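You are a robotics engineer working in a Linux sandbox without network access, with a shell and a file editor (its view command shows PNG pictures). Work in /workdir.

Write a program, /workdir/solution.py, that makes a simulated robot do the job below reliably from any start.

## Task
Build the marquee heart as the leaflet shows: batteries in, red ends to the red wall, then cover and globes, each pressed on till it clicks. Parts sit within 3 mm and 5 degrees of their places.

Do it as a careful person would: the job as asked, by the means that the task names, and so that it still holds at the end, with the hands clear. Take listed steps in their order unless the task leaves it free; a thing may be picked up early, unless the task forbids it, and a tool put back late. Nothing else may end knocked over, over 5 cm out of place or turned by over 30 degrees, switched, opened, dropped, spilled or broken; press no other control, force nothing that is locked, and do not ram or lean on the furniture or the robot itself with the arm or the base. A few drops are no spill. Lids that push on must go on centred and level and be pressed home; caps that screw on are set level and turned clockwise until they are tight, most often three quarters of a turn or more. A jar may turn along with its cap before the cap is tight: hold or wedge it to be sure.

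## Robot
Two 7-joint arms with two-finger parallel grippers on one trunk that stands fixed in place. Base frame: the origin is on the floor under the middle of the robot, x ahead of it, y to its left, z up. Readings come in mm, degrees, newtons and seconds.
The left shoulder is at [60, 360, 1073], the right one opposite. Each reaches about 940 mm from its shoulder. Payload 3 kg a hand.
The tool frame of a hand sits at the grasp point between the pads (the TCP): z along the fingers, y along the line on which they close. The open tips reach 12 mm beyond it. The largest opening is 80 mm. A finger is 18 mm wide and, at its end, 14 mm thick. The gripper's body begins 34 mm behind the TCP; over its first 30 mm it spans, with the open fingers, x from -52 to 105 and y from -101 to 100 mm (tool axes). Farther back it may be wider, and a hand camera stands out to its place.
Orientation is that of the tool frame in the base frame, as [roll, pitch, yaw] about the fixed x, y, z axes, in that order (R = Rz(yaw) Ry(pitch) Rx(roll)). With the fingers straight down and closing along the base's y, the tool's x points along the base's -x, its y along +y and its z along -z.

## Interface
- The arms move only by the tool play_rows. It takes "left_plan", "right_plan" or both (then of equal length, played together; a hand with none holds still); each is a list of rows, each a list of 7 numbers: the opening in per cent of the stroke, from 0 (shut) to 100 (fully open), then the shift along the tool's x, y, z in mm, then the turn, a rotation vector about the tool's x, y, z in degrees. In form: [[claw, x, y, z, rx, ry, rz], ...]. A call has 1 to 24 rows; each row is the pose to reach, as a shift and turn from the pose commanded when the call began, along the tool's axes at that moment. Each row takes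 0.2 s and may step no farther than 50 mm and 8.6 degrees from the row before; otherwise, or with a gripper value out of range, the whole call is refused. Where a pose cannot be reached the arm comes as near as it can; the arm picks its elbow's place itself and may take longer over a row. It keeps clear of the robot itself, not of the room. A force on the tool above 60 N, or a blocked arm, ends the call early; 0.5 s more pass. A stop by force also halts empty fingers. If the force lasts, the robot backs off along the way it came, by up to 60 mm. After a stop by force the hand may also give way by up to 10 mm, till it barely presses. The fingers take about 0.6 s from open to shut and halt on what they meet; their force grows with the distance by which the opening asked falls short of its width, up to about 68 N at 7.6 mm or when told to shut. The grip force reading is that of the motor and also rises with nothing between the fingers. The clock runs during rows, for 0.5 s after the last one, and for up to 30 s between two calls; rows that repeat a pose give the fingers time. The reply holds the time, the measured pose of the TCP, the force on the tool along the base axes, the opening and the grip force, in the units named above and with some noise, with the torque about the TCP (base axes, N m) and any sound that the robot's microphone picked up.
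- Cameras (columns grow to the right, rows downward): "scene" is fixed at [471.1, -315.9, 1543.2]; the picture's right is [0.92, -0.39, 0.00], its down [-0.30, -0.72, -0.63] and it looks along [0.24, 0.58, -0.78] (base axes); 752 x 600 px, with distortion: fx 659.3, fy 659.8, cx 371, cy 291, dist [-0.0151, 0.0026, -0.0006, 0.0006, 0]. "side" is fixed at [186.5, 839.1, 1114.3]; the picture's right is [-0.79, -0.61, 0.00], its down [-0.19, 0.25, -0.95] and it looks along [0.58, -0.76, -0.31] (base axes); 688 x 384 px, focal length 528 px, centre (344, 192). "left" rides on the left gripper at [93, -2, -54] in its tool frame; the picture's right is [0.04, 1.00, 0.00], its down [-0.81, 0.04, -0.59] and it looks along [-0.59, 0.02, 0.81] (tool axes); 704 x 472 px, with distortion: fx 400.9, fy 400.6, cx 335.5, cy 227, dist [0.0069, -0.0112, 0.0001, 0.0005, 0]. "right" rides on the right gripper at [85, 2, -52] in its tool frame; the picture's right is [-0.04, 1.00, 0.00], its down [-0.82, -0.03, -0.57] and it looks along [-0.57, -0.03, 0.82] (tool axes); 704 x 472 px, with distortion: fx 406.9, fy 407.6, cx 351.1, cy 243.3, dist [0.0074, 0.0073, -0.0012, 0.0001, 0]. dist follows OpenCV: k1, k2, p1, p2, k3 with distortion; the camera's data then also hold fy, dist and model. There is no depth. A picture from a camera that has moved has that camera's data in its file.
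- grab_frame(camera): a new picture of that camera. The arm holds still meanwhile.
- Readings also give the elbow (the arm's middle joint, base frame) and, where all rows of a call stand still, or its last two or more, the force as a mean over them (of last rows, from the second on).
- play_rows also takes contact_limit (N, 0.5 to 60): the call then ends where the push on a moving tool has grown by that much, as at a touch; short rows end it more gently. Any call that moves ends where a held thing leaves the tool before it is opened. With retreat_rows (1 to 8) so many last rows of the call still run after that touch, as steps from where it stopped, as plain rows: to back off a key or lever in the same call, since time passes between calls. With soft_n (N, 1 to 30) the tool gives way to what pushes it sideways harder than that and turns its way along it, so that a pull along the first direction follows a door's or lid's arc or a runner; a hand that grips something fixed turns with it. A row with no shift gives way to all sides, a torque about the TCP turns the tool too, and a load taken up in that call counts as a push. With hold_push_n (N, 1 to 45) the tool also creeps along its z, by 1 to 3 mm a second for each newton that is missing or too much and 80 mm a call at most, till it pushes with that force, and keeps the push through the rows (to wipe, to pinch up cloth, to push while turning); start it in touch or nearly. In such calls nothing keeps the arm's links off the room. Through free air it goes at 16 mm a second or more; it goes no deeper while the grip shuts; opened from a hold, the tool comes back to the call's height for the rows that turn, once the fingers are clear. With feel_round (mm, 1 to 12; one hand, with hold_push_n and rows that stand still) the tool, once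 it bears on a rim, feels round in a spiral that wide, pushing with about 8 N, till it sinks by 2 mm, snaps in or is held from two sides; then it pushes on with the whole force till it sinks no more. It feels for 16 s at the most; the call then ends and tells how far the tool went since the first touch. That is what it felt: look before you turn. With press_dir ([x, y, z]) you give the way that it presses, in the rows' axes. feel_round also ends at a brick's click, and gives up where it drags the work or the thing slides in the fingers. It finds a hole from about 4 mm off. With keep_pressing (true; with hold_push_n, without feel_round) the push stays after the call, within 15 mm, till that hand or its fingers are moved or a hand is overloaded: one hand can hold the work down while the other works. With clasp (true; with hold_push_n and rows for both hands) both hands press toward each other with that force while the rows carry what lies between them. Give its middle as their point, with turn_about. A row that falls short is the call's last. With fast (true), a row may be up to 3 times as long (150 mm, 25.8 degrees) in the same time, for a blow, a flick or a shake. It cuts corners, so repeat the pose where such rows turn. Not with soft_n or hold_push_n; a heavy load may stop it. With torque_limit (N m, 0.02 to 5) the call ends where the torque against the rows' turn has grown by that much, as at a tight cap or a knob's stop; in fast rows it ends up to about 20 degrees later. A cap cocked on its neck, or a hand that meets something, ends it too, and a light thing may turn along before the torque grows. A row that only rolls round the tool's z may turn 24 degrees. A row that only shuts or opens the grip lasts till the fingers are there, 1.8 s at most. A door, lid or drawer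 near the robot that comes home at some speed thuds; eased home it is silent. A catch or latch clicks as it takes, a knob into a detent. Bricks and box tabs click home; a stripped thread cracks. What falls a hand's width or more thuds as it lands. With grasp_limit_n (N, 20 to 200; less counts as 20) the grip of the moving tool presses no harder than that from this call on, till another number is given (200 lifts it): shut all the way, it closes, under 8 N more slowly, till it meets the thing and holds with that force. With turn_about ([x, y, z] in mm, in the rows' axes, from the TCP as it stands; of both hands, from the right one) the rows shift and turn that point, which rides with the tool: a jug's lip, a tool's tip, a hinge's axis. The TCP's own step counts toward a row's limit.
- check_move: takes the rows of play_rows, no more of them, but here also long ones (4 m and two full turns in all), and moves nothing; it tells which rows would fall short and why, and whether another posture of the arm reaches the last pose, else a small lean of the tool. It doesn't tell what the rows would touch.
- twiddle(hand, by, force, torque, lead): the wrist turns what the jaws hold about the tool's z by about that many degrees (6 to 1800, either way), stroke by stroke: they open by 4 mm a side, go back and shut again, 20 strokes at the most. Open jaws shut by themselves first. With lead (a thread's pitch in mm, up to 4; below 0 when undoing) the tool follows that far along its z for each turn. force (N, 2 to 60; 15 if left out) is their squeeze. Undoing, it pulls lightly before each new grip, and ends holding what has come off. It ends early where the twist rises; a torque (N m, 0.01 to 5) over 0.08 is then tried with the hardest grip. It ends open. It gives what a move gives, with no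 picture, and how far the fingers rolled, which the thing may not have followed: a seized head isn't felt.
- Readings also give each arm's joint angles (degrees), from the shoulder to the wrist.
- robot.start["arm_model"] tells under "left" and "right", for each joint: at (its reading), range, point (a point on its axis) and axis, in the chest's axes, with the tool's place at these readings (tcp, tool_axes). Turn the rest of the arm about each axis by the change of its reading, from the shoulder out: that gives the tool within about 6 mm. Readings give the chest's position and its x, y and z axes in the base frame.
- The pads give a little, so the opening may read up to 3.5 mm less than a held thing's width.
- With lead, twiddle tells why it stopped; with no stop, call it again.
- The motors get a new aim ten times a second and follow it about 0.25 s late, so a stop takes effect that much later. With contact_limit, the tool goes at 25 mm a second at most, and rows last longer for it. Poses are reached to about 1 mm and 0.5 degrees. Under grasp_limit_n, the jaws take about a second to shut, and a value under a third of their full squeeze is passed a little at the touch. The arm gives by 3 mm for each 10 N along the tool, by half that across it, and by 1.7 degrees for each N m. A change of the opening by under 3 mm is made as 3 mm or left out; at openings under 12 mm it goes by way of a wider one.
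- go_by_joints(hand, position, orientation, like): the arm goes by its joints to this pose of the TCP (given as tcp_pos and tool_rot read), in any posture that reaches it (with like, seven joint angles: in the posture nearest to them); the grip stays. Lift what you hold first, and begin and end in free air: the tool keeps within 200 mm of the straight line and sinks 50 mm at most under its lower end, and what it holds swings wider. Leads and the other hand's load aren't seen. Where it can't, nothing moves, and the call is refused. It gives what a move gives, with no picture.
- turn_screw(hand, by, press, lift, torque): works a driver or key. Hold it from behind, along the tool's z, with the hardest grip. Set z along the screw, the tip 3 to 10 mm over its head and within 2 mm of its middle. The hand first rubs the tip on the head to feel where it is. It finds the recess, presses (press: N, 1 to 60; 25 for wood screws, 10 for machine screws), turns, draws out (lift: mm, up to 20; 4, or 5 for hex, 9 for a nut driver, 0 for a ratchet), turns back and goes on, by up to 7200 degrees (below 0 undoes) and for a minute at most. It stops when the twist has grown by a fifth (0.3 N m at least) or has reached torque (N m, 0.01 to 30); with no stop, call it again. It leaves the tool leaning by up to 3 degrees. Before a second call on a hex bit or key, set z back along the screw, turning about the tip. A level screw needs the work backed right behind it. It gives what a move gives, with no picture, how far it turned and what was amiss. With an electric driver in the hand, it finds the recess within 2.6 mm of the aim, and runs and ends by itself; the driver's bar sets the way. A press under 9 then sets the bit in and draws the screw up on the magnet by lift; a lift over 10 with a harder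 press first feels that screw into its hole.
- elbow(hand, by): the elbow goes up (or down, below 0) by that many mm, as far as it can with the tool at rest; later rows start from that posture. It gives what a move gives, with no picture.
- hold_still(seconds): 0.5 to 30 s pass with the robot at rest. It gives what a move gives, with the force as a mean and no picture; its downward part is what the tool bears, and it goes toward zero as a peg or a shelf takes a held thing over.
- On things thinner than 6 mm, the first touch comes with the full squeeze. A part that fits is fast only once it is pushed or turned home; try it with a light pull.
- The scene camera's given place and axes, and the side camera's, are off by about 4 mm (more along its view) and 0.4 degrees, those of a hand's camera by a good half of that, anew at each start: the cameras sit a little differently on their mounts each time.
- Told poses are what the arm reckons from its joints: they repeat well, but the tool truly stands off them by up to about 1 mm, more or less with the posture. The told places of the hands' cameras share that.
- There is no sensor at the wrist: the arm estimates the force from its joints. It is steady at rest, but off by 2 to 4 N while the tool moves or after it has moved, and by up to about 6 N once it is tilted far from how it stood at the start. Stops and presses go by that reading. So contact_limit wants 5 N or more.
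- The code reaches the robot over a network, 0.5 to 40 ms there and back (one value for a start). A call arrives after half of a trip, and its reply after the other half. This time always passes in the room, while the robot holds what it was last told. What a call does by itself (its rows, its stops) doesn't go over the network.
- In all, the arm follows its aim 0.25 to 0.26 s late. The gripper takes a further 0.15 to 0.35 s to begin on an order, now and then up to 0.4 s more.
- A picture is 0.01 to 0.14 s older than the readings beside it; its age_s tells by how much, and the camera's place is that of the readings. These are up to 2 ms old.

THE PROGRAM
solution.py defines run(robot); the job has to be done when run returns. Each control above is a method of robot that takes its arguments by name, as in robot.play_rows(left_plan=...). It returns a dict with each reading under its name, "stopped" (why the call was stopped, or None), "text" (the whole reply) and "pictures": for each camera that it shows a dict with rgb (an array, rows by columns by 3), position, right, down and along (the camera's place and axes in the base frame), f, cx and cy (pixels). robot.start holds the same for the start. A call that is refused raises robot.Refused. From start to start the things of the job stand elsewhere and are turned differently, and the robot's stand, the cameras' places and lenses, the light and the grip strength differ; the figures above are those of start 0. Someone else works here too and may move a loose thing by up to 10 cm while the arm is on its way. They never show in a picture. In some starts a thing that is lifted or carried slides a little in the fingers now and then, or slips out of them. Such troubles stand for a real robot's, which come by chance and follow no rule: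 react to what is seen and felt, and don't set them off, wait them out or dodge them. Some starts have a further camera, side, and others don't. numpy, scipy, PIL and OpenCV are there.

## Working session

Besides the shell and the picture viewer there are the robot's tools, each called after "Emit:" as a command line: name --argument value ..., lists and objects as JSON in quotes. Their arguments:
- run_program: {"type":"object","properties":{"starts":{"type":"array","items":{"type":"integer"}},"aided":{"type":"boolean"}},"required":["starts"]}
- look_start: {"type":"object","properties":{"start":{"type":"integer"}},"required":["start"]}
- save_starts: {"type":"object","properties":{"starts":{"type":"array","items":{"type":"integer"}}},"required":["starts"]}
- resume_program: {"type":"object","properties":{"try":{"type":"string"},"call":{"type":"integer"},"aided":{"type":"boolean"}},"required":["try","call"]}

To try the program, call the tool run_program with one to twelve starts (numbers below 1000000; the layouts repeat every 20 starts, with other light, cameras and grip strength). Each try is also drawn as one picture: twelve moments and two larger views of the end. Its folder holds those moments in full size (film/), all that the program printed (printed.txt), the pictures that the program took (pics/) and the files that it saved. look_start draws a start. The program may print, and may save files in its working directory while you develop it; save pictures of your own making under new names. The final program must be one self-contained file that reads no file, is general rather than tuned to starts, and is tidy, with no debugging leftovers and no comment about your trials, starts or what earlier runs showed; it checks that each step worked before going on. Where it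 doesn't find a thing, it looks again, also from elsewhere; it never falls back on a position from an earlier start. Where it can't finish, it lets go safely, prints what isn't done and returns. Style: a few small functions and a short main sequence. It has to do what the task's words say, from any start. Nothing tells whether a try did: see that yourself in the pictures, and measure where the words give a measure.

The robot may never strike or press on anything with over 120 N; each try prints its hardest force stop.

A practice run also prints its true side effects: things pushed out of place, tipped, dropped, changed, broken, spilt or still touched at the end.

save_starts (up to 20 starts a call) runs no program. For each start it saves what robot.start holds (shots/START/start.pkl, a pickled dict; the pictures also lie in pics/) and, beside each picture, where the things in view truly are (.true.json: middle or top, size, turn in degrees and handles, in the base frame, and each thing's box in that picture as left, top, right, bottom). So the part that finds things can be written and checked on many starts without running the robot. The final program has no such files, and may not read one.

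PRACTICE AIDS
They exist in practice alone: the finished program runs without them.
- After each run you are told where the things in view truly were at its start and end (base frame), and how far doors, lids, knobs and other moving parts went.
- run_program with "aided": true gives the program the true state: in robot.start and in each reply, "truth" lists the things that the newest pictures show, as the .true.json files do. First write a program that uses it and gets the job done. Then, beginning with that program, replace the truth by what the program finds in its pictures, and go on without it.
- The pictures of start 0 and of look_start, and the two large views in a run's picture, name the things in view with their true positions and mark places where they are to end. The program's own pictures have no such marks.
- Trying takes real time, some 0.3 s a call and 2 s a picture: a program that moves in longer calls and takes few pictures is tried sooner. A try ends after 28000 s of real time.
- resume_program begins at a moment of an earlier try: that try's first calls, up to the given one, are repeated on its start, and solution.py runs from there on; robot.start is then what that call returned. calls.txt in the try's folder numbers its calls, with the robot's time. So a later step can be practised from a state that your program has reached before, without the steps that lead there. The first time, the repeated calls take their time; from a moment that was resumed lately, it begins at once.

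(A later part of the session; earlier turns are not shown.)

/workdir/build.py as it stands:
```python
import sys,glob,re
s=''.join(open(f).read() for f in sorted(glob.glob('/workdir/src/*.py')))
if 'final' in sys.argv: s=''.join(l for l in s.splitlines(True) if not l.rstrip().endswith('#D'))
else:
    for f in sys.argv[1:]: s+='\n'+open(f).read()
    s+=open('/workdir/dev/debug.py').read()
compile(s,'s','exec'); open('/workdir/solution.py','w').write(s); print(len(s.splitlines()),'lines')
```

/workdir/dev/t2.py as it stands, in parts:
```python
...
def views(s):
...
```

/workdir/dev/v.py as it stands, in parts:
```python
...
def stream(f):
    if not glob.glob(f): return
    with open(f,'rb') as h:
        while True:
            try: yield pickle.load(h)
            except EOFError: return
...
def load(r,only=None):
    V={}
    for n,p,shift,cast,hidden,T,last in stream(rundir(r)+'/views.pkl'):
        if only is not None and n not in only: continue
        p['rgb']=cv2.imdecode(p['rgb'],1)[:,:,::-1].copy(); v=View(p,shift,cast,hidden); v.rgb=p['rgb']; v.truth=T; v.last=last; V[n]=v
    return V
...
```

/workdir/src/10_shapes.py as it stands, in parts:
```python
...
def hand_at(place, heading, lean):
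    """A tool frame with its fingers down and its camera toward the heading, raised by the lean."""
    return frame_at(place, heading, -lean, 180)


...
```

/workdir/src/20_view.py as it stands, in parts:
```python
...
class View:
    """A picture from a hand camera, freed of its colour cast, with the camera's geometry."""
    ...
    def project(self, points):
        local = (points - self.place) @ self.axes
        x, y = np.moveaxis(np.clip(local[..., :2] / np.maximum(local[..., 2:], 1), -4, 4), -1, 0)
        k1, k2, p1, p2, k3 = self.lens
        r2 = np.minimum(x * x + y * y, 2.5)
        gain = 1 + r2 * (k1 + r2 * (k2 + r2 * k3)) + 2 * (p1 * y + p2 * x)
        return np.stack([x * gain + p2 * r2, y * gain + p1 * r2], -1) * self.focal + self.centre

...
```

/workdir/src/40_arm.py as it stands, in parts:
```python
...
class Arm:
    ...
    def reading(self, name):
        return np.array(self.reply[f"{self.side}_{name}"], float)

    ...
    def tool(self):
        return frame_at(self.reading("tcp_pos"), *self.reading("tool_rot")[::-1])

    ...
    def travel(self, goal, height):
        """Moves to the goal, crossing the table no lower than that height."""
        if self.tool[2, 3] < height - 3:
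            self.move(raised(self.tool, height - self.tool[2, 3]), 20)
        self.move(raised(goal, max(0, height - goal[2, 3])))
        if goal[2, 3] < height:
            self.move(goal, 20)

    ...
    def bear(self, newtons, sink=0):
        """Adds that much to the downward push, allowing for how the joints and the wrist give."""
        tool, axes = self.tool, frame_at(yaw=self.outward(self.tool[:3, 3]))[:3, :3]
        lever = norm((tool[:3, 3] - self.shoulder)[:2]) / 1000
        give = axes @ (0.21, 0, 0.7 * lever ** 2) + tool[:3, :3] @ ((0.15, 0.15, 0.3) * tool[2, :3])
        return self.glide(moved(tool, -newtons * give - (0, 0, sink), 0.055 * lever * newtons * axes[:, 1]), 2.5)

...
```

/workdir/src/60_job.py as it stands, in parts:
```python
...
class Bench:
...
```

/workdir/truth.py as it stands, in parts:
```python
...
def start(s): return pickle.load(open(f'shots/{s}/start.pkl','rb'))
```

View /workdir/runs/016_start219/film.png

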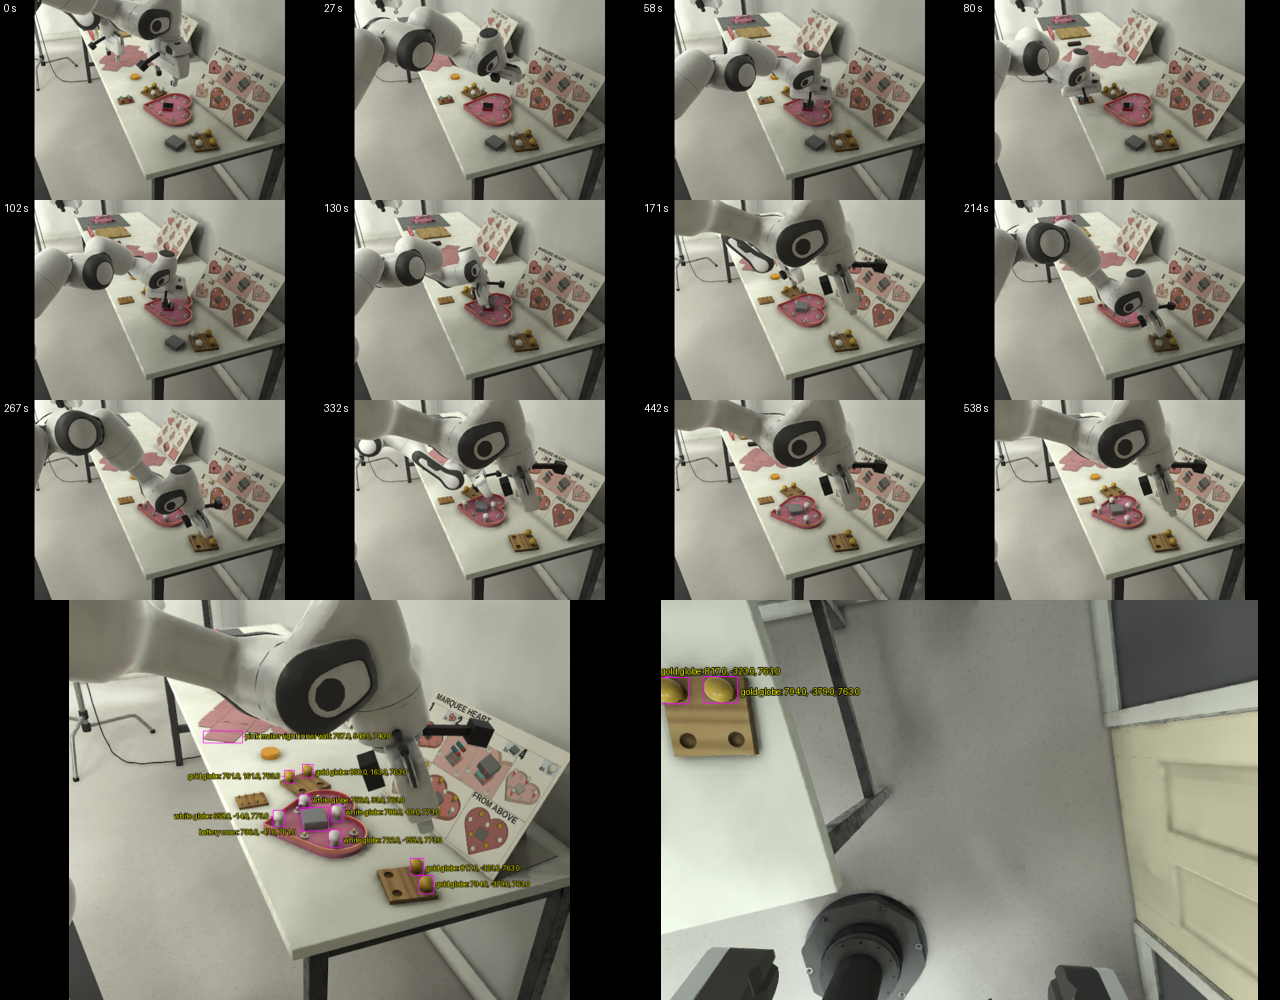

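```bash
cd /workdir && awk '{n=substr($1,2)+0} n>=281 && n<=296' runs/016_start219/moves.txt | cut -c1-200; echo; awk '{n=substr($1,2)+0} n>=262 && n<=272' runs/016_start214/moves.txt | cut -c1-200;  awk '{n=substr($1,2)+0} n>=255 && n<=275' runs/016_start214/notes.txt | cut -c1-200; echo; awk '{n=substr($1,2)+0} n>=412 && n<=419' runs/016_start216/moves.txt | cut -c1-220; awk '{n=substr($1,2)+0} n>=392 && n<=445' runs/016_start216/notes.txt | grep -v survey| cut -c1-200
```

```text
c281 t338.0 l 1 [42.2 -0.00 -0.00 -0.00 0.00 0.00 0.00]  -> [857.6 23.9 784.1] [179.7 -31.1 -24.0] [-0.60 0.30 -1.5] 33.8 j7 -175.0  
c282 t340.0 l 7 [42.2 25.8 0.22 -42.8 0.00 0.00 0.00]  -> [857.5 23.5 833.0] [179.7 -31.0 -24.0] [-0.30 1.00 -2.1] 33.8 j7 -174.2  
c284 t341.4 l 1 [0.00 0.00 0.00 -0.00 0.00 0.00 0.00]  -> [857.5 23.5 833.4] [179.7 -31.0 -24.0] [-0.40 0.60 -1.7] 0.00 j7 -174.2  
c285 t342.2 l 1 [0.00 -3.5 -0.62 14.0 -0.03 0.20 0.05]  -> [861.3 22.8 820.0] [179.7 -31.0 -24.1] [-1.40 1.40 -2.3] 0.00 j7 -174.7  
c286 t343.0 l 1 [0.00 0.16 0.36 0.54 0.02 0.20 -0.03]  -> [862.1 22.0 819.2] [179.6 -31.5 -24.0] [-0.50 0.70 -2.0] 0.00 j7 -174.7  
c287 t343.8 l 1 [0.00 -0.32 -0.04 -0.69 0.07 -0.30 0.05]  -> [861.5 22.5 819.8] [179.7 -31.1 -24.0] [-0.20 1.30 -2.1] 0.00 j7 -174.7  
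c288 t345.7 l 7 [0.00 -6.2 0.12 10.5 -0.03 0.10 0.05] {'contact_limit': 10} -> [861.1 22.0 809.2] [179.8 -31.1 -24.1] [-0.20 0.60 1.20] 0.00 j7 -174.6  
c289 t346.9 l 3 [0.00 -3.7 0.02 4.2 -0.01 -0.33 -0.00]  -> [861.4 22.1 809.0] [179.9 -31.2 -24.6] [-1.5 0.20 8.3] 0.00 j7 -175.3  
c290 t348.0 l 3 [0.00 -3.8 0.04 4.4 -0.01 -0.33 -0.01]  -> [861.3 22.1 808.9] [179.9 -31.5 -24.6] [-0.60 1.30 14.8] 0.00 j7 -175.1  
c291 t349.1 l 3 [0.00 -3.8 0.04 4.3 -0.01 -0.33 -0.01]  -> [861.6 22.0 808.7] [179.9 -31.3 -24.6] [-2.0 0.90 21.3] 0.00 j7 -175.2  
c292 t350.3 l 3 [0.00 -3.8 0.04 4.4 -0.01 -0.33 -0.01]  -> [861.4 22.4 808.7] [179.7 -31.3 -24.4] [-0.20 0.20 26.5] 0.00 j7 -175.3  
c293 t351.4 l 3 [0.00 -3.7 0.02 4.2 -0.01 -0.33 -0.01]  -> [856.7 23.4 781.2] [-179.9 -29.8 -24.6] [0.20 0.90 0.10] 0.00 j7 -175.2  
c294 t352.2 l 1 [0.00 1.14 -0.02 -1.34 0.00 0.10 0.00]  -> [856.5 23.7 781.5] [-180.0 -29.5 -24.6] [-0.40 1.6 -1.6] 0.00 j7 -175.3  
c295 t353.8 l 5 [0.00 17.2 0.00 -30.5 0.00 0.00 0.00]  -> [856.6 24.6 816.5] [-180.0 -29.5 -24.6] [-0.20 0.60 -1.5] 0.00 j7 -174.7  

c262 t315.2 r 3 [0.00 -2.9 -0.32 4.8 0.06 -0.27 0.02]  -> [724.5 -64.9 783.3] [-179.7 -19.9 36.1] [1.7 1.6 6.1] 25.9 j7 -191.9  snap
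c263 t316.1 r 2 [0.00 -2.0 -0.18 3.5 0.04 -0.18 0.01]  -> [724.4 -64.9 783.3] [-179.7 -19.9 36.1] [2.6 1.20 11.1] 25.8 j7 -191.9  
c264 t317.4 r 4 [0.00 4.3 0.48 -6.4 -0.09 0.45 -0.04]  -> [724.4 -64.9 783.4] [-179.6 -19.7 36.1] [1.40 0.00 1.00] 25.8 j7 -191.9  
c265 t318.4 r 2 [0.00 -2.6 -0.29 3.9 0.06 -0.27 0.02]  -> [724.4 -64.7 783.4] [-179.9 -19.6 36.1] [1.10 1.00 6.7] 25.9 j7 -191.4  
c266 t319.3 r 2 [0.00 -1.43 -0.17 2.2 0.03 -0.15 0.01]  -> [724.4 -64.8 783.4] [-180.0 -19.6 36.1] [-1.40 -0.10 12.4] 25.9 j7 -191.2  
c267 t320.6 r 4 [0.00 4.7 0.57 -7.2 -0.10 0.50 -0.04]  -> [725.1 -64.6 784.5] [179.4 -19.6 36.3] [0.10 0.20 0.20] 25.9 j7 -190.6  pop
c268 t321.7 r 1 [41.1 0.00 -0.00 0.00 0.00 0.00 0.00]  -> [725.1 -64.9 784.4] [179.8 -19.9 36.1] [-0.70 0.60 0.60] 32.9 j7 -191.0  
c269 t323.8 r 7 [41.1 17.0 0.16 -47.0 0.00 0.00 0.00]  -> [724.7 -65.0 834.6] [179.8 -19.9 36.1] [0.10 1.20 0.50] 32.9 j7 -190.4  
c270 t325.1 r 1 [100.0 3.8 0.04 -10.6 0.00 0.00 0.00]  -> [725.1 -64.8 846.4] [-179.9 -19.6 36.0] [0.00 -0.10 -0.60] 80.0 j7 -190.5  
c271 t327.0 r 6 [100.0 -130.5 153.2 -50.5 -14.1 6.2 33.2]  -> [702.4 -270.6 850.4] [180.0 -26.2 -0.10] [1.10 1.5 0.40] 80.0 j7 -171.1  
c256 t308 held [-0.15 -0.09 5.4] [0.06 -0.31 0.11] gold[727.5 -62.9 795.1] y50.5 m0.94 tilt 0.00 25.9  #43
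c256 t308 heart heart[718.3 -3.3 740.9] y-54.4 m0.98 s0.979 [-0.31 0.07 -0.13] #43
c259 t311 goal [726.0 -64.0 783.9]
c264 t317 press 6.2/0 1.7/1 -0.6/6 -0.6/12 snap eased 1.40 [-1.40 -0.70]
c267 t321 !! pop None
c267 t321 press -0.5/1 -0.5/7 -0.5/13 snap eased 0.60 [0.70 0.30]
c269 t324 after snap
c269 t324 == gold globe 2 right 1.8 [[7.9 502.3] [4.4 684.3]] 26.0
c272 t327 near gold[703.6 -269.6 770.9] y-0.0 m1.00 #44
c274 t328 pick gold[703.2 -269.8 769.9] y0.0 m1.00 -0.77 1.00 #44 #45

c412 t500.6 r 3 [0.00 17.3 0.42 -48.0 0.00 0.00 0.00]  -> [824.4 -324.5 842.7] [179.5 -19.7 0.00] [-0.60 -1.40 -1.9] 25.8 j7 -139.5  
c413 t503.2 r 10 [0.00 -103.2 -374.5 -40.1 3.4 0.18 -9.5]  -> [717.2 39.6 842.8] [179.6 -20.3 9.6] [0.20 -0.30 -1.8] 25.8 j7 -121.3  
c414 t503.9 r 2 [0.00 -6.6 -11.1 16.2 0.06 -0.50 -0.43]  -> [715.7 40.0 841.4] [179.6 -20.3 9.6] [-1.5 0.00 -0.20] 25.8 j7 -122.0  
c416 t505.1 r 3 [0.00 -15.4 -10.1 42.6 0.06 -0.50 -0.43]  -> [715.1 40.5 834.7] [179.6 -20.3 9.6] [0.20 0.50 -1.7] 25.8 j7 -121.8  
c417 t505.8 r 2 [0.00 -12.6 -9.4 36.5 0.06 -0.50 -0.43]  -> [715.2 40.7 833.6] [179.6 -20.3 9.6] [-0.10 -0.10 -0.70] 25.8 j7 -121.8  
c418 t506.5 r 2 [0.00 -12.4 -9.2 35.4 0.06 -0.50 -0.43]  -> [714.8 40.9 831.0] [179.9 -20.0 9.9] [-1.30 -1.20 -1.40] 25.8 j7 -122.3  
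c419 t507.2 r 1 [0.00 0.00 0.00 0.00 0.00 0.00 0.00]  -> [714.9 40.9 831.2] [179.8 -20.1 9.9] [-1.40 -1.20 -1.30] 25.8 j7 -122.3  
c392 t477 heart heart[691.0 -52.3 737.6] y-49.9 m1.00 s0.997 [-0.96 0.36 -0.22] #60
c392 t477 after gold[795.4 -45.5 775.3] y-49.9 m0.93 [-1.30 -0.55 -0.84] #60
c399 t487 press 1.0/2 0.8/10 0.4/18 -0.4/24 snap eased 0.60 [0.90 0.10]
c400 t488 after snap
c400 t488 == gold globe 3 right 0.24 [[2.9 627.3] [22.0 636.1]] 20.0
c402 t490 near gold[826.9 -323.5 769.1] y-0.0 m1.00 #61
c404 t491 pick gold[826.1 -323.7 767.2] y-0.0 m1.00 -1.14 1.00 #61 #62
c410 t498 width 25.8 28.3
c415 t504 held [0.27 -0.21 5.0] [0.16 -0.21 0.64] gold[717.6 40.5 836.8] y9.6 m0.85 tilt 0.00 25.8  #63
c415 t504 heart heart[690.9 -52.6 736.5] y-50.0 m0.96 s0.997 [-0.14 -0.36 -1.14] #63
c418 t506 MISS the right hand falls short
c435 t542 held [0.42 0.08 6.0] [0.15 0.29 0.94] gold[718.4 53.4 818.7] y9.5 m0.92 up[-0.02 -0.75 10.0] tilt 4.2 25.8 ** slid #68
c435 t542 heart heart[690.4 -53.2 736.1] y-50.0 m0.96 s0.997 [-2.0 -4.5 -0.32] #68
c437 t543 held [0.40 -0.13 6.0] [-0.02 -0.21 -0.02] gold[715.5 50.0 792.2] y9.6 m0.90 tilt 0.00 25.8  #69
c437 t543 heart heart[690.7 -53.1 736.3] y-50.0 m0.96 s0.997 [0.29 0.11 0.13] #69
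c440 t546 goal [713.8 49.7 780.3]
c444 t551 press 9.1/1 4.6/1 3.2/9 NOCLICK eased 1.7 [-1.5 -0.80]
```

```bash
cd /workdir && cat runs/0*/moves.txt | awk '{print $NF}' | grep -v '^-\?[0-9]' | sort | uniq -c; python3 - <<'E'
import sys; sys.path.insert(0,'/workdir/dev')
from v import *
V=load('016_start216',[31,41,51,57,59,61,63,68,69])
for n,v in V.items(): print(n,v.last['right_tcp_pos'],v.last['right_joint angles'],v.last['right_elbow'],v.last['left_elbow'],v.last['left_tcp_pos'])
E
sed -n 284,296p runs/016_start219/calls.txt | cut -c1-150
cat > dev/m7.py <<'E'
def run(robot):
    bench = Bench(robot); L, R = bench.arms
    L.opening = 0
    top = np.array([861, 22.5, 793.])
    def see(tag):
        r = robot.grab_frame(camera='right'); p = r['pictures']['right']
        v = View(p, 0, np.ones(3), [])
        x, y = v.project(top).astype(int)
        cv2.imwrite(f'z{tag}.png', cv2.resize(p['rgb'][max(y-70,0):y+90, max(x-80,0):x+80, ::-1], None, fx=3, fy=3, interpolation=cv2.INTER_CUBIC))
        print(tag, L.reading('tcp_pos'), L.reading('wrist_force'), L.reading('ft_torque'), [(t['centre'], t.get('tilt'), t['yaw']) for t in r.get('truth') or [] if t['name'] in ('white globe', 'marquee heart') and (t['name'] != 'white globe' or norm(np.array(t['centre']) - top) < 40)], L.clicked)
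    R.travel(hand_at((775, -135, 850), 66, 55), 900)
    see(0)
    for i in range(1, 8):
        L.bear(7, 0.2); see(i)
        if L.clicked or L.tool[2, 3] < 800: break
E
python3 build.py dev/m7.py
```

```text
    132 got
      2 one
      1 pop
    516 snap
31 [561.7, -560.3, 1126.5] [72.7, -68.6, -65.8, 124.8, -74.6, 83.7, -126.2] [48.2, -651.0, 1219.9] [348.2, 353.2, 1227.0] [800.0, 193.4, 848.2]
41 [558.9, -559.4, 1130.3] [72.8, -68.9, -65.1, 125.0, -74.9, 84.9, -126.1] [48.0, -652.1, 1219.1] [319.0, 332.1, 1270.0] [741.0, 182.2, 847.8]
51 [558.7, -559.5, 1130.2] [72.6, -68.5, -65.1, 125.0, -74.6, 84.5, -126.2] [47.0, -650.8, 1221.0] [337.1, 371.0, 1246.1] [788.0, 253.0, 847.3]
57 [767.5, -324.7, 800.1] [128.2, -81.6, -107.8, 96.4, -102.4, 61.9, -115.2] [317.0, -560.1, 1093.9] [72.1, 349.0, 1399.0] [559.7, 559.7, 1131.7]
59 [795.3, -46.6, 797.8] [163.0, -89.6, -104.6, 69.7, -99.4, 62.3, -132.0] [386.1, -376.1, 1054.0] [72.1, 349.0, 1399.0] [560.1, 559.4, 1131.9]
61 [823.9, -321.3, 846.4] [133.6, -83.6, -103.3, 83.8, -95.0, 61.5, -140.0] [335.9, -533.9, 1089.0] [72.1, 349.0, 1399.0] [560.1, 559.5, 1131.4]
63 [715.7, 40.0, 841.4] [163.6, -98.5, -88.4, 82.6, -115.9, 79.8, -122.0] [383.1, -368.7, 1029.1] [72.1, 349.1, 1398.9] [559.9, 559.5, 1131.7]
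68 [716.0, 53.1, 824.2] [46.0, 52.6, -16.0, 83.8, 6.4, 27.1, -156.9] [283.9, -160.0, 1202.0] [69.0, 351.1, 1398.9] [559.1, 559.8, 1130.8]
69 [713.1, 49.9, 797.7] [48.1, 56.3, -18.5, 81.5, 3.7, 29.1, -154.0] [284.0, -149.9, 1182.9] [69.0, 351.1, 1398.9] [558.9, 559.8, 1130.9]
284 341.4 s play_rows
285 342.2 s play_rows
286 343.0 s play_rows
287 343.8 s play_rows
288 345.7 s play_rows
289 346.9 s play_rows
290 348.0 s play_rows
291 349.1 s play_rows
292 350.3 s play_rows
293 351.4 s play_rows
294 352.2 s play_rows
295 353.8 s play_rows
296 353.8 s grab_frame
1056 lines
```

Emit:
resume_program --try "016_start219" --call 288 --aided true

```text
start 219: the program ran to its end; ended at 363 s after 14 calls; force stops 0; side effects: mh white2 is still touched; picture: runs/017_start219/film.png
truly, at the start (base frame, mm): battery middle [641.0, 141.0, 753.0], turned -104.0 degrees; battery middle [680.0, 131.0, 753.0], turned -104.0 degrees; battery cover middle [671.0, -286.0, 749.0], turned 103.0 degrees; white globe middle [762.0, -300.0, 763.0], turned -84.0 degrees; white globe middle [803.0, 89.0, 763.0], turned -114.0 degrees; white globe middle [862.0, 100.0, 763.0], turned 67.0 degrees; white globe middle [739.0, -356.0, 763.0], turned 1.0 degrees; gold globe middle [792.0, 148.0, 763.0], turned 123.0 degrees; gold globe middle [794.0, -379.0, 763.0], turned -180.0 degrees; gold globe middle [817.0, -323.0, 763.0], turned -125.0 degrees; gold globe middle [851.0, 159.0, 763.0], turned -91.0 degrees; battery rest middle [660.0, 136.0, 746.0], turned -104.0 degrees; globe holder middle [827.0, 124.0, 744.0], turned -79.0 degrees; globe holder middle [778.0, -340.0, 744.0], turned -112.0 degrees; marquee heart middle [794.0, -49.0, 751.0], turned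 -129.0 degrees; sugar tin middle [833.0, 345.0, 747.0], turned -115.0 degrees
truly, at the end (base frame, mm): battery middle [760.0, -31.0, 761.0], turned -130.0 degrees; battery middle [782.0, -49.0, 761.0], turned -130.0 degrees; battery cover middle [771.0, -40.0, 761.0], turned 50.0 degrees; white globe middle [727.0, -139.0, 773.0], turned -63.0 degrees; white globe middle [705.0, 15.0, 773.0], turned -124.0 degrees; white globe middle [860.0, 23.0, 773.0], turned 42.0 degrees; white globe middle [814.0, -75.0, 773.0], turned 5.0 degrees; gold globe middle [792.0, 148.0, 763.0], turned 123.0 degrees; gold globe middle [794.0, -379.0, 763.0], turned -180.0 degrees; gold globe middle [817.0, -323.0, 763.0], turned -125.0 degrees; gold globe middle [851.0, 159.0, 763.0], turned -91.0 degrees; marquee heart middle [767.0, -37.0, 751.0], turned -130.0 degrees; globe holder middle [827.0, 124.0, 744.0], turned -79.0 degrees; globe holder middle [778.0, -340.0, 744.0], turned -112.0 degrees; battery rest middle [661.0, 136.0, 746.0], turned -104.0 degrees; leaflet middle [1053.0, -225.0, 871.0], turned -94.0 degrees
truly, parts that move: pink mailer right inner wall turns from 90 (shut) to 0 (open) degrees: 0 at the start, 0 to 0 on the way, 0 at the end; pink mailer right wall top turns from 90 (shut) to 0 (open) degrees: 0 at the start, 0 to 0 on the way, 0 at the end
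0 [861.1  22.  809.1] [-0.2  0.6  1.2] [ 0.07 -0.21 -0.09] [([860.0, 23.0, 775.0], 0, 42.0), ([767.0, -37.0, 751.0], 0, -129.0)] False
1 [861.2  22.2 808.9] [-0.9  0.8  9.2] [-0.12 -0.11 -0.14] [([860.0, 23.0, 775.0], 0, 42.0), ([767.0, -37.0, 751.0], 0, -129.0)] False
2 [861.4  22.  808.7] [-1.1  1.1 14.9] [-0.09 -0.01 -0.07] [([860.0, 23.0, 774.0], 0, 42.0), ([767.0, -37.0, 751.0], 0, -129.0)] False
3 [861.5  21.9 808.6] [-1.8  1.3 21.6] [-0.06  0.03 -0.08] [([860.0, 23.0, 774.0], 1, 42.0), ([767.0, -37.0, 751.0], 0, -129.0)] False
4 [861.6  22.1 808.5] [-1.3  0.6 28.7] [-0.02  0.01 -0.08] [([860.0, 23.0, 774.0], 1, 42.0), ([767.0, -37.0, 751.0], 0, -129.0)] False
5 [861.9  22.1 807.2] [-1.2 -0.2 34.1] [ 0.03  0.06 -0.06] [([860.0, 23.0, 773.0], 2, 42.0), ([767.0, -37.0, 751.0], 0, -130.0)] True
```

```bash
cd /workdir && python3 - <<'E'
import sys; sys.path.insert(0,'/workdir/dev')
from v import *
st=start(0)
for h in ('left','right'):
    m=st['arm_model'][h]
    print(h, m if not isinstance(m,dict) else {k:(v if k!='joints' else [(j['range']) for j in v]) for k,v in m.items()})
for d in sorted(glob.glob('/workdir/runs/01[346]*')):
    Ls=[x[-1] for x in stream(d+'/views.pkl')]
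    o=[]
    for h in ('left','right'):
        J=np.array([l[h+'_joint angles'] for l in Ls]); E=np.array([l[h+'_elbow'] for l in Ls])
        o.append(f"j1 {J[:,0].min():.0f}..{J[:,0].max():.0f} j2 {J[:,1].min():.0f}..{J[:,1].max():.0f} j6 {J[:,5].min():.0f}..{J[:,5].max():.0f} ez {E[:,2].min():.0f}")
    print(d[-12:],' | '.join(o))
E
```

```text
left {'at': [-0.25, -4.24, -0.08, 129.22, 0.01, 54.99, -0.34], 'range': [[-164.0, 164.0], [-99.0, 99.0], [-164.0, 164.0], [6.0, 174.0], [-164.0, 164.0], [-33.0, 179.0], [-209.0, 119.0]], 'point': [[60.0, 360.0, 0.0], [60.0, 360.0, 0.0], [36.6, 359.9, 315.1], [118.9, 360.4, 321.2], [480.8, 362.4, 168.7], [480.8, 362.4, 168.7], [568.9, 362.9, 61.8]], 'axis': [[0.0, 0.0, -1.0], [-0.0043, 1.0, 0.0], [0.0739, 0.0003, -0.9973], [-0.0056, 1.0, -0.0001], [-0.8194, -0.0046, 0.5732], [-0.0058, 1.0, -0.0003], [-0.0005, 0.0003, 1.0]], 'slides': [False, False, False, False, False, False, False], 'tcp': [569.0, 362.8, -38.2], 'tool_axes': [[-1.0, 0.0001, -0.0005], [0.0001, 1.0, -0.0003], [0.0005, -0.0003, -1.0]]}
right {'at': [15.33, -5.08, 18.94, 127.9, 1.88, 56.78, 33.34], 'range': [[-164.0, 164.0], [-99.0, 99.0], [-164.0, 164.0], [6.0, 174.0], [-164.0, 164.0], [-33.0, 179.0], [-209.0, 119.0]], 'point': [[60.0, -360.0, 0.0], [60.0, -360.0, 0.0], [33.0, -367.4, 314.8], [100.9, -321.0, 321.7], [406.5, -118.2, 181.1], [406.5, -118.2, 181.1], [480.4, -70.0, 74.4]], 'axis': [[0.0, 0.0, 1.0], [-0.2644, 0.9644, 0.0], [-0.0854, -0.0234, 0.9961], [-0.5619, 0.8267, -0.0287], [0.7017, 0.4579, -0.5458], [-0.5472, 0.837, -0.0013], [0.0026, 0.0002, -1.0]], 'slides': [False, False, False, False, False, False, False], 'tcp': [480.7, -70.0, -25.6], 'tool_axes': [[-1.0, 0.0028, -0.0026], [0.0028, 1.0, 0.0002], [0.0026, 0.0002, -1.0]]}
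s/013_start0 j1 -22..38 j2 -14..66 j6 7..71 ez 1127 | j1 -4..46 j2 -15..65 j6 16..70 ez 1130
013_start109 j1 -17..28 j2 -14..62 j6 12..70 ez 1146 | j1 -34..15 j2 -14..58 j6 16..71 ez 1173
013_start118 j1 3..48 j2 -18..67 j6 11..71 ez 1121 | j1 -31..41 j2 -14..77 j6 1..70 ez 1088
013_start119 j1 1..40 j2 -17..70 j6 17..71 ez 1102 | j1 -7..44 j2 -20..74 j6 -2..70 ez 1083
014_start200 j1 -21..38 j2 -14..66 j6 7..70 ez 1128 | j1 5..51 j2 -16..65 j6 16..71 ez 1130
014_start201 j1 -150..-5 j2 -69..35 j6 12..71 ez 1125 | j1 3..42 j2 -15..54 j6 18..71 ez 1193
014_start202 j1 0..44 j2 -17..66 j6 25..71 ez 1126 | j1 -43..17 j2 -14..69 j6 1..70 ez 1114
014_start203 j1 -12..40 j2 -19..61 j6 11..70 ez 1153 | j1 -0..55 j2 -19..64 j6 15..70 ez 1137
014_start204 j1 3..43 j2 -33..66 j6 18..70 ez 1126 | j1 -36..33 j2 -35..60 j6 0..70 ez 1159
014_start205 j1 -5..42 j2 -15..65 j6 15..70 ez 1134 | j1 -16..47 j2 -16..68 j6 -19..70 ez 1117
014_start206 j1 -40..22 j2 -14..70 j6 7..71 ez 1107 | j1 -4..42 j2 -16..65 j6 -9..71 ez 1133
014_start207 j1 -38..24 j2 -14..76 j6 5..70 ez 1077 | j1 -20..28 j2 -14..63 j6 20..70 ez 1145
014_start208 j1 -38..46 j2 -14..60 j6 12..70 ez 1167 | j1 -8..40 j2 -14..59 j6 9..71 ez 1165
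014_start209 j1 -20..25 j2 -14..63 j6 13..70 ez 1143 | j1 -32..18 j2 -14..58 j6 14..70 ez 1172
014_start210 j1 -25..26 j2 -14..71 j6 10..71 ez 1100 | j1 -5..46 j2 -19..64 j6 9..70 ez 1145
014_start211 j1 1..55 j2 -24..66 j6 16..71 ez 1134 | j1 -10..37 j2 -17..50 j6 5..70 ez 1212
016_start212 j1 -24..18 j2 -14..65 j6 19..70 ez 1135 | j1 -4..48 j2 -15..55 j6 9..70 ez 1185
016_start213 j1 -2..38 j2 -15..68 j6 3..71 ez 1113 | j1 -4..44 j2 -22..66 j6 -4..70 ez 1134
016_start214 j1 -0..159 j2 -68..60 j6 9..75 ez 1147 | j1 -4..48 j2 -24..65 j6 -4..71 ez 1131
016_start215 j1 -22..23 j2 -14..65 j6 16..70 ez 1132 | j1 2..44 j2 -15..55 j6 6..70 ez 1185
016_start216 j1 -36..28 j2 -32..64 j6 13..70 ez 1147 | j1 -6..164 j2 -98..56 j6 8..93 ez 1029
016_start217 j1 -24..29 j2 -14..72 j6 10..70 ez 1096 | j1 -5..68 j2 -19..69 j6 -1..70 ez 1108
016_start218 j1 -15..35 j2 -32..67 j6 7..70 ez 1121 | j1 -62..22 j2 -33..72 j6 5..70 ez 1104
016_start219 j1 -17..30 j2 -32..72 j6 19..70 ez 1093 | j1 -6..48 j2 -38..66 j6 -2..114 ez 1129
016_start220 j1 -28..34 j2 -14..66 j6 6..71 ez 1125 | j1 0..49 j2 -16..66 j6 15..70 ez 1128
016_start221 j1 -62..24 j2 -17..69 j6 11..70 ez 1127 | j1 -2..32 j2 -14..53 j6 23..71 ez 1196
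016_start222 j1 -21..36 j2 -14..67 j6 27..70 ez 1122 | j1 -42..18 j2 -15..69 j6 1..70 ez 1113
016_start223 j1 -4..40 j2 -22..63 j6 11..71 ez 1150 | j1 -16..42 j2 -15..64 j6 18..70 ez 1140
```

```bash
cd /workdir && grep -B3 -A2 "passed its limit" runs/0*/moves.txt | sed 's/runs.//; s/moves.txt.//; s/the force on the tool passed//; s/(the readings.*one//' | cut -c1-230; python3 -c "
import cv2,glob,numpy as np
cv2.imwrite('tmp/a.png',np.hstack([cv2.imread(f'runs/017_start219/z{i}.png') for i in (0,4,5)]))"
```

```text
009_start107/c169 t203.8 r 3 [0.00 -3.2 0.36 4.7 -0.07 -0.30 -0.03]  -> [693.2 149.0 800.0] [180.0 -24.1 24.9] [2.3 1.8 14.7] 0.00 j7 -140.8  
009_start107/c170 t204.9 r 3 [0.00 -3.1 0.35 4.4 -0.07 -0.30 -0.03]  -> [693.4 149.1 799.9] [179.8 -24.0 25.1] [0.80 1.10 22.7] 0.00 j7 -141.0  
009_start107/c171 t206.1 r 3 [0.00 -3.1 0.34 4.4 -0.07 -0.30 -0.03]  -> [692.7 149.0 799.5] [179.9 -24.3 25.0] [0.00 0.60 29.1] 0.00 j7 -140.6  
009_start107/c172 t207.7 r 3 [0.00 -3.2 0.34 4.6 -0.07 -0.30 -0.03]  -> [691.9 149.6 799.0] [-180.0 -24.3 25.1] [0.30 1.00 4.5] 10.1 j7 -140.5 stopped in row 3 (right hand):  its limit at 60 N  snap
009_start107/c173 t208.6 r 2 [0.00 2.2 -0.25 -3.0 0.05 0.22 0.02]  -> [692.1 149.6 801.8] [180.0 -24.1 25.1] [0.70 1.7 1.7] 0.00 j7 -140.8  
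009_start107/c174 t209.9 r 4 [0.00 10.2 0.00 -22.8 0.00 0.00 0.00]  -> [692.3 149.6 826.9] [180.0 -24.1 25.0] [1.9 1.5 0.10] 0.00 j7 -141.3  
--
010_start117/c212 t260.2 r 3 [0.00 -3.0 0.40 4.0 -0.07 -0.26 -0.03]  -> [765.3 -285.2 806.7] [180.0 -24.8 -9.9] [0.10 -1.30 16.2] 0.00 j7 -138.8  
010_start117/c213 t261.1 r 2 [0.00 -2.8 0.40 3.6 -0.07 -0.26 -0.03]  -> [765.2 -285.0 806.5] [179.9 -24.8 -9.9] [0.30 -1.9 21.0] 0.00 j7 -138.7  
010_start117/c214 t262.1 r 2 [0.00 -2.8 0.40 3.7 -0.07 -0.26 -0.03]  -> [764.6 -284.8 806.3] [-179.8 -24.4 -9.9] [-1.9 -0.10 28.0] 0.00 j7 -139.2  
010_start117/c215 t263.2 r 2 [0.00 -2.8 0.41 3.7 -0.07 -0.26 -0.03]  -> [763.4 -284.5 804.3] [179.8 -24.1 -9.6] [-0.80 -0.70 -0.40] 3.8 j7 -139.0 stopped in row 2 (right hand):  its limit at 60 N  snap
010_start117/c216 t263.9 r 1 [0.00 0.12 -0.02 -0.15 0.00 0.01 0.00]  -> [763.4 -284.7 803.5] [179.8 -24.0 -9.7] [-1.40 -1.5 0.30] 0.00 j7 -139.0  
010_start117/c217 t265.2 r 4 [0.00 10.2 0.08 -22.8 0.00 0.00 0.00]  -> [763.3 -284.4 827.1] [179.8 -23.9 -9.7] [1.9 0.70 -0.50] 0.00 j7 -139.9  
--
010_start118/c249 t293.1 r 2 [0.00 -2.2 1.19 3.8 -0.19 -0.16 -0.09]  -> [728.4 -204.5 809.4] [179.8 -24.2 -40.8] [1.30 0.90 15.8] 0.00 j7 -83.7  
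010_start118/c250 t294.1 r 2 [0.00 -2.2 1.18 3.9 -0.19 -0.16 -0.09]  -> [728.2 -204.4 809.3] [179.6 -23.9 -40.6] [1.8 0.30 22.7] 0.00 j7 -84.2  
010_start118/c251 t295.0 r 2 [0.00 -2.2 1.17 3.8 -0.19 -0.16 -0.09]  -> [726.8 -203.4 808.5] [179.7 -24.0 -40.6] [-0.30 1.9 29.1] 0.00 j7 -83.8  
010_start118/c252 t295.9 r 3 [0.00 -2.5 1.17 4.4 -0.19 -0.16 -0.09]  -> [727.3 -203.6 808.1] [179.7 -24.3 -40.6] [1.6 1.6 1.10] 0.30 j7 -83.5 stopped in row 2 (right hand):  its limit at 60 N  snap
010_start118/c253 t296.6 r 1 [0.00 -0.00 0.00 0.00 0.00 0.00 0.00]  -> [727.2 -203.8 808.0] [179.7 -24.2 -40.6] [1.10 0.90 0.20] 0.00 j7 -83.5  
010_start118/c254 t297.9 r 4 [0.00 10.2 0.12 -22.8 0.00 0.00 0.00]  -> [727.5 -203.8 832.5] [179.7 -24.2 -40.6] [0.90 1.5 1.40] 0.00 j7 -85.4  
--
014_start204/c417 t490.4 r 2 [0.00 -2.6 0.39 3.9 -0.07 -0.26 -0.02]  -> [711.7 -105.6 799.6] [-179.8 -19.6 6.1] [-0.70 -1.8 18.1] 0.00 j7 -132.1  
014_start204/c418 t491.3 r 2 [0.00 -2.5 0.40 3.9 -0.07 -0.26 -0.02]  -> [711.2 -105.7 799.3] [-179.7 -19.8 6.0] [0.30 -1.7 26.2] 0.00 j7 -131.7  
014_start204/c419 t492.2 r 2 [0.00 -2.6 0.40 4.0 -0.07 -0.26 -0.02]  -> [710.8 -104.9 798.8] [-179.7 -19.4 5.6] [-1.20 -0.50 30.7] 0.00 j7 -131.8  
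014_start204/c420 t493.1 r 3 [0.00 -2.6 0.42 4.2 -0.07 -0.26 -0.02]  -> [711.3 -105.0 798.9] [-179.7 -19.5 5.5] [-0.40 -1.40 0.60] 0.00 j7 -131.5 stopped in row 2 (right hand):  its limit at 60 N  snap
014_start204/c421 t493.8 r 1 [0.00 0.28 -0.05 -0.43 0.01 0.03 0.00]  -> [711.2 -105.0 798.8] [-179.8 -19.5 5.6] [-0.40 -1.20 1.5] 0.00 j7 -131.5  
014_start204/c422 t495.3 r 5 [0.00 11.7 -0.12 -33.0 0.00 0.00 0.00]  -> [711.9 -104.8 833.1] [-179.8 -19.5 5.6] [-2.3 -1.5 -2.1] 0.00 j7 -133.7  
```

View /workdir/tmp/a.png

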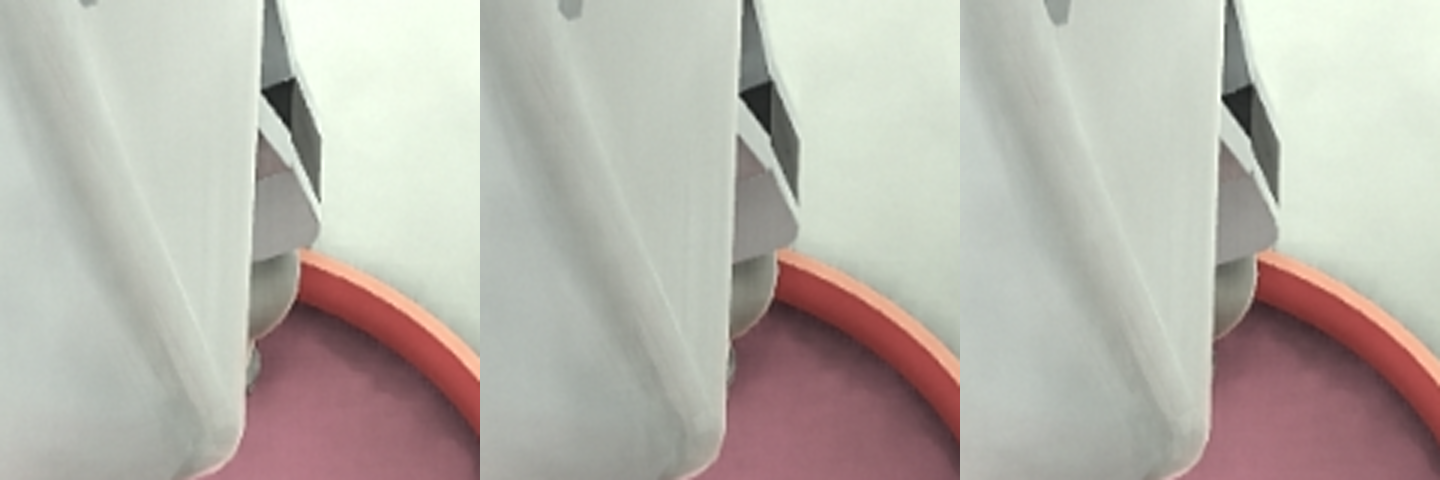

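```bash
cd /workdir && cat > dev/t15.py <<'E'
import glob,re,sys,numpy as np
pat=re.compile(r'c(\d+) t\S+ (\w) (\d+) \[(.*?)\] (.*?) ?-> \[(.*?)\] \[(.*?)\] \[(.*?)\] (\S+) j7 \S+ (.*)')
rows=[]
for d in sorted(glob.glob('runs/'+sys.argv[1]+'*')):
    try: L=open(d+'/moves.txt').read().splitlines()
    except: continue
    P=[m.groups() for m in map(pat.match,L) if m]
    N=[(int(l.split()[0][1:]),l.split(' == ')[1].split(' left')[0].split(' right')[0]) for l in open(d+'/notes.txt') if ' == ' in l]
    f=lambda s:np.array(s.split(),float)
    for a,b in zip(P,P[1:]):
        seat=([n for c,n in N if c<=int(b[0])] or [''])[-1]
        if 'globe' in seat and float(a[8])<float(sys.argv[2]) and f(a[7])[2]>4 and f(b[3])[3]>0:
            rows.append((d[5:],b[0],f(a[7])[2],f(b[7])[2],-f(a[6])[1],np.hypot(*(f(b[5])-f(a[5]))[:2]),(f(a[5])-f(b[5]))[2],'snap' in b[9],'limit' in b[9] or (f(a[5])-f(b[5]))[2]>5,float(b[8])))
for lo in range(4,52,4):
    R=[r for r in rows if lo<=r[2]<lo+4]
    if R: print(lo,len(R),'snaps',sum(r[7] for r in R),'events',sum(r[8] for r in R),'drift med/max nosnap %.2f %.2f'%(np.median([r[5] for r in R if not r[7] and not r[8]] or [0]),max([r[5] for r in R if not r[7] and not r[8]] or [0])),'snap %.2f %.2f'%(np.median([r[5] for r in R if r[7]] or [0]),max([r[5] for r in R if r[7]] or [0])))
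for r in rows:
    if r[5]>1.5 or r[8] or r[6]>2.2: print(*[f'{x:.1f}' if isinstance(x,float) else x for x in r])
E
python3 dev/t15.py '0' 2 | cut -c1-150 | head -60; grep -h "hardest" -r runs/*/printed.txt | head
```

```text
4 82 snaps 0 events 0 drift med/max nosnap 0.22 1.12 snap 0.00 0.00
8 123 snaps 1 events 0 drift med/max nosnap 0.20 1.08 snap 0.20 0.20
12 74 snaps 10 events 0 drift med/max nosnap 0.30 0.99 snap 0.38 0.67
16 97 snaps 15 events 0 drift med/max nosnap 0.25 1.63 snap 0.32 0.71
20 84 snaps 20 events 0 drift med/max nosnap 0.43 1.84 snap 0.45 1.06
24 67 snaps 25 events 1 drift med/max nosnap 0.40 1.50 snap 0.50 1.17
28 74 snaps 55 events 4 drift med/max nosnap 0.42 1.58 snap 0.42 1.24
32 20 snaps 17 events 0 drift med/max nosnap 0.30 0.36 snap 0.32 1.36
36 17 snaps 16 events 0 drift med/max nosnap 0.20 0.20 snap 0.54 1.13
40 2 snaps 2 events 0 drift med/max nosnap 0.00 0.00 snap 0.45 0.61
44 1 snaps 0 events 0 drift med/max nosnap 0.10 0.10 snap 0.00 0.00
009_start107 172 29.1 4.5 24.3 1.0 0.5 True True 10.1
010_start115 208 22.2 28.3 24.2 1.5 0.7 False False 0.0
010_start116 287 21.8 26.5 23.9 1.8 0.6 False False 0.0
010_start117 215 28.0 -0.4 24.4 1.2 2.0 True True 3.8
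010_start118 251 22.7 29.1 23.9 1.7 0.8 False False 0.0
010_start118 252 29.1 1.1 24.0 0.5 0.4 True True 0.3
010_start118 370 22.2 28.7 23.8 1.5 0.8 False False 0.0
010_start128 189 22.3 28.5 24.1 1.6 1.0 False False 0.0
010_start128 266 16.4 22.8 24.4 1.6 0.5 False False 0.0
013_start118 213 31.3 37.2 20.2 1.6 0.5 False False 0.0
013_start118 451 27.5 32.9 31.2 1.5 0.7 False False 0.0
014_start204 420 30.7 0.6 19.4 0.5 -0.1 True True 0.0
016_start219 293 26.5 0.1 31.3 4.8 27.5 False True 0.0
```

```bash
cd /workdir && grep -A16 "== white globe 1" runs/014_start202/notes.txt | cut -c1-170 | tail -9; awk '{n=substr($1,2)+0} n>=170 && n<=190' runs/014_start202/moves.txt | cut -c1-170
```

```text
c156 t193 goal [676.6 -213.9 785.9]
c159 t197 press 2.0/4 1.9/8 NOCLICK eased -0.80 [-0.10 -0.10]
c163 t202 press 2.7/-1 2.1/5 2.0/12 1.9/18 NOCLICK eased 3.1 [0.20 -0.20]
c166 t205 heart heart[760.9 -219.8 742.4] y-93.4 m0.94 s1.027 [0.37 0.09 0.59] #29
c166 t205 after white[679.3 -215.5 785.0] y-93.4 m0.99 [0.47 -0.62 2.9] #29
c178 t220 press 0.6/3 0.2/10 0.1/17 -0.3/23 -0.4/31 -0.6/36 -1.3/44 snap eased 0.80 [0.50 -0.30]
c179 t222 after snap
c179 t222 == white globe 2 right 0.13 [[10.5 508.5] [21.1 589.4]] 20.0
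c184 t231 near white[702.9 -412.0 772.8] y-0.0 m1.00 #30
c170 t208.2 l 1 [0.00 -0.10 0.55 0.06 -0.19 0.20 -0.03]  -> [681.0 -216.5 824.3] [179.8 -25.6 -33.5] [0.70 0.70 0.30] 0.00 j7 -165.0  
c171 t210.3 l 7 [0.00 -5.7 -0.21 11.7 0.24 0.00 -0.30] {'contact_limit': 10} -> [680.8 -216.3 811.9] [179.9 -25.6 -33.0] [1.00 0.90 3.7] 0.00 j7 -164.2  
c172 t211.5 l 3 [0.00 -3.3 -0.26 4.4 0.05 -0.32 0.02]  -> [681.0 -216.3 811.5] [179.8 -25.5 -33.0] [-0.20 0.70 10.7] 0.00 j7 -164.3  
c173 t212.6 l 3 [0.00 -3.4 -0.27 4.8 0.05 -0.32 0.02]  -> [680.9 -216.3 811.4] [179.8 -25.8 -33.0] [-0.20 0.90 17.7] 0.00 j7 -164.2  
c174 t213.7 l 3 [0.00 -3.3 -0.26 4.5 0.05 -0.32 0.02]  -> [680.8 -216.4 811.0] [-179.9 -25.7 -33.2] [1.5 0.80 23.5] 0.00 j7 -164.0  
c175 t214.8 l 3 [0.00 -3.5 -0.24 4.8 0.05 -0.32 0.02]  -> [680.9 -216.6 810.9] [180.0 -25.7 -33.2] [0.60 0.40 31.1] 0.00 j7 -164.1  
c176 t215.9 l 3 [0.00 -3.3 -0.25 4.5 0.05 -0.32 0.02]  -> [680.4 -217.1 810.7] [179.9 -25.5 -33.3] [1.30 1.6 36.6] 0.00 j7 -164.3  
c177 t217.0 l 3 [0.00 -3.4 -0.25 4.6 0.05 -0.32 0.02]  -> [680.5 -216.2 810.0] [179.9 -25.7 -33.3] [0.20 1.5 44.1] 0.00 j7 -164.3  snap
c178 t220.3 l 14 [0.00 20.6 1.6 -27.7 -0.31 2.0 -0.14]  -> [681.3 -216.6 810.5] [179.9 -25.3 -32.9] [0.50 0.30 1.10] 0.00 j7 -163.7  
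c179 t221.8 l 5 [0.00 15.0 0.06 -31.6 0.00 0.00 0.00]  -> [681.2 -216.6 845.2] [179.8 -25.9 -32.8] [0.40 1.10 0.20] 0.00 j7 -163.5  
c180 t222.8 l 2 [0.00 15.2 0.11 -31.3 0.00 0.00 0.00]  -> [681.6 -216.7 879.1] [179.8 -25.9 -32.8] [0.90 1.10 -0.30] 0.00 j7 -164.7  
c181 t227.4 l 20 [0.00 -343.7 -557.5 -434.5 23.6 -5.0 -55.1]  -> [568.4 522.2 1122.6] [-179.7 -20.2 26.7] [-0.10 -0.30 -0.30] 0.00 j7 -155.7  
c182 t228.1 l 1 [0.00 11.5 -37.6 -3.5 0.83 -0.21 -3.1]  -> [560.2 559.5 1130.1] [-179.9 -20.1 29.9] [0.00 0.30 -0.60] 0.00 j7 -157.0  
c183 t231.1 r 9 [100.0 -48.0 -200.0 276.1 4.8 0.26 -14.1]  -> [702.9 -412.8 854.7] [179.9 -20.0 -14.9] [-1.30 1.5 -0.40] 80.0 j7 -146.9  
c185 t233.1 r 3 [100.0 -18.6 -0.85 45.3 0.07 -0.00 0.09]  -> [701.5 -411.1 805.0] [179.9 -19.9 -14.9] [-1.00 1.9 0.40] 80.0 j7 -143.0  
c187 t235.0 r 1 [46.5 0.00 -0.00 -0.00 0.00 0.00 0.00]  -> [701.4 -411.2 805.0] [179.9 -20.0 -14.9] [-1.10 1.9 0.20] 36.8 j7 -143.0  
c188 t236.7 r 6 [46.5 -9.6 0.40 25.6 0.07 -0.00 0.09] {'contact_limit': 12} -> [700.9 -410.7 778.3] [179.9 -19.9 -14.9] [-0.50 2.2 1.10] 36.8 j7 -141.2  
c189 t237.4 r 1 [46.5 0.07 0.80 0.76 0.07 0.10 0.09]  -> [701.2 -411.9 777.0] [179.9 -20.0 -14.9] [-0.60 1.9 1.5] 36.8 j7 -141.2  
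c190 t238.1 r 1 [46.5 -0.05 -0.28 -0.67 0.07 -0.00 0.09]  -> [700.8 -411.8 778.4] [-179.9 -20.5 -15.4] [-1.7 1.9 0.20] 36.8 j7 -140.3  
```

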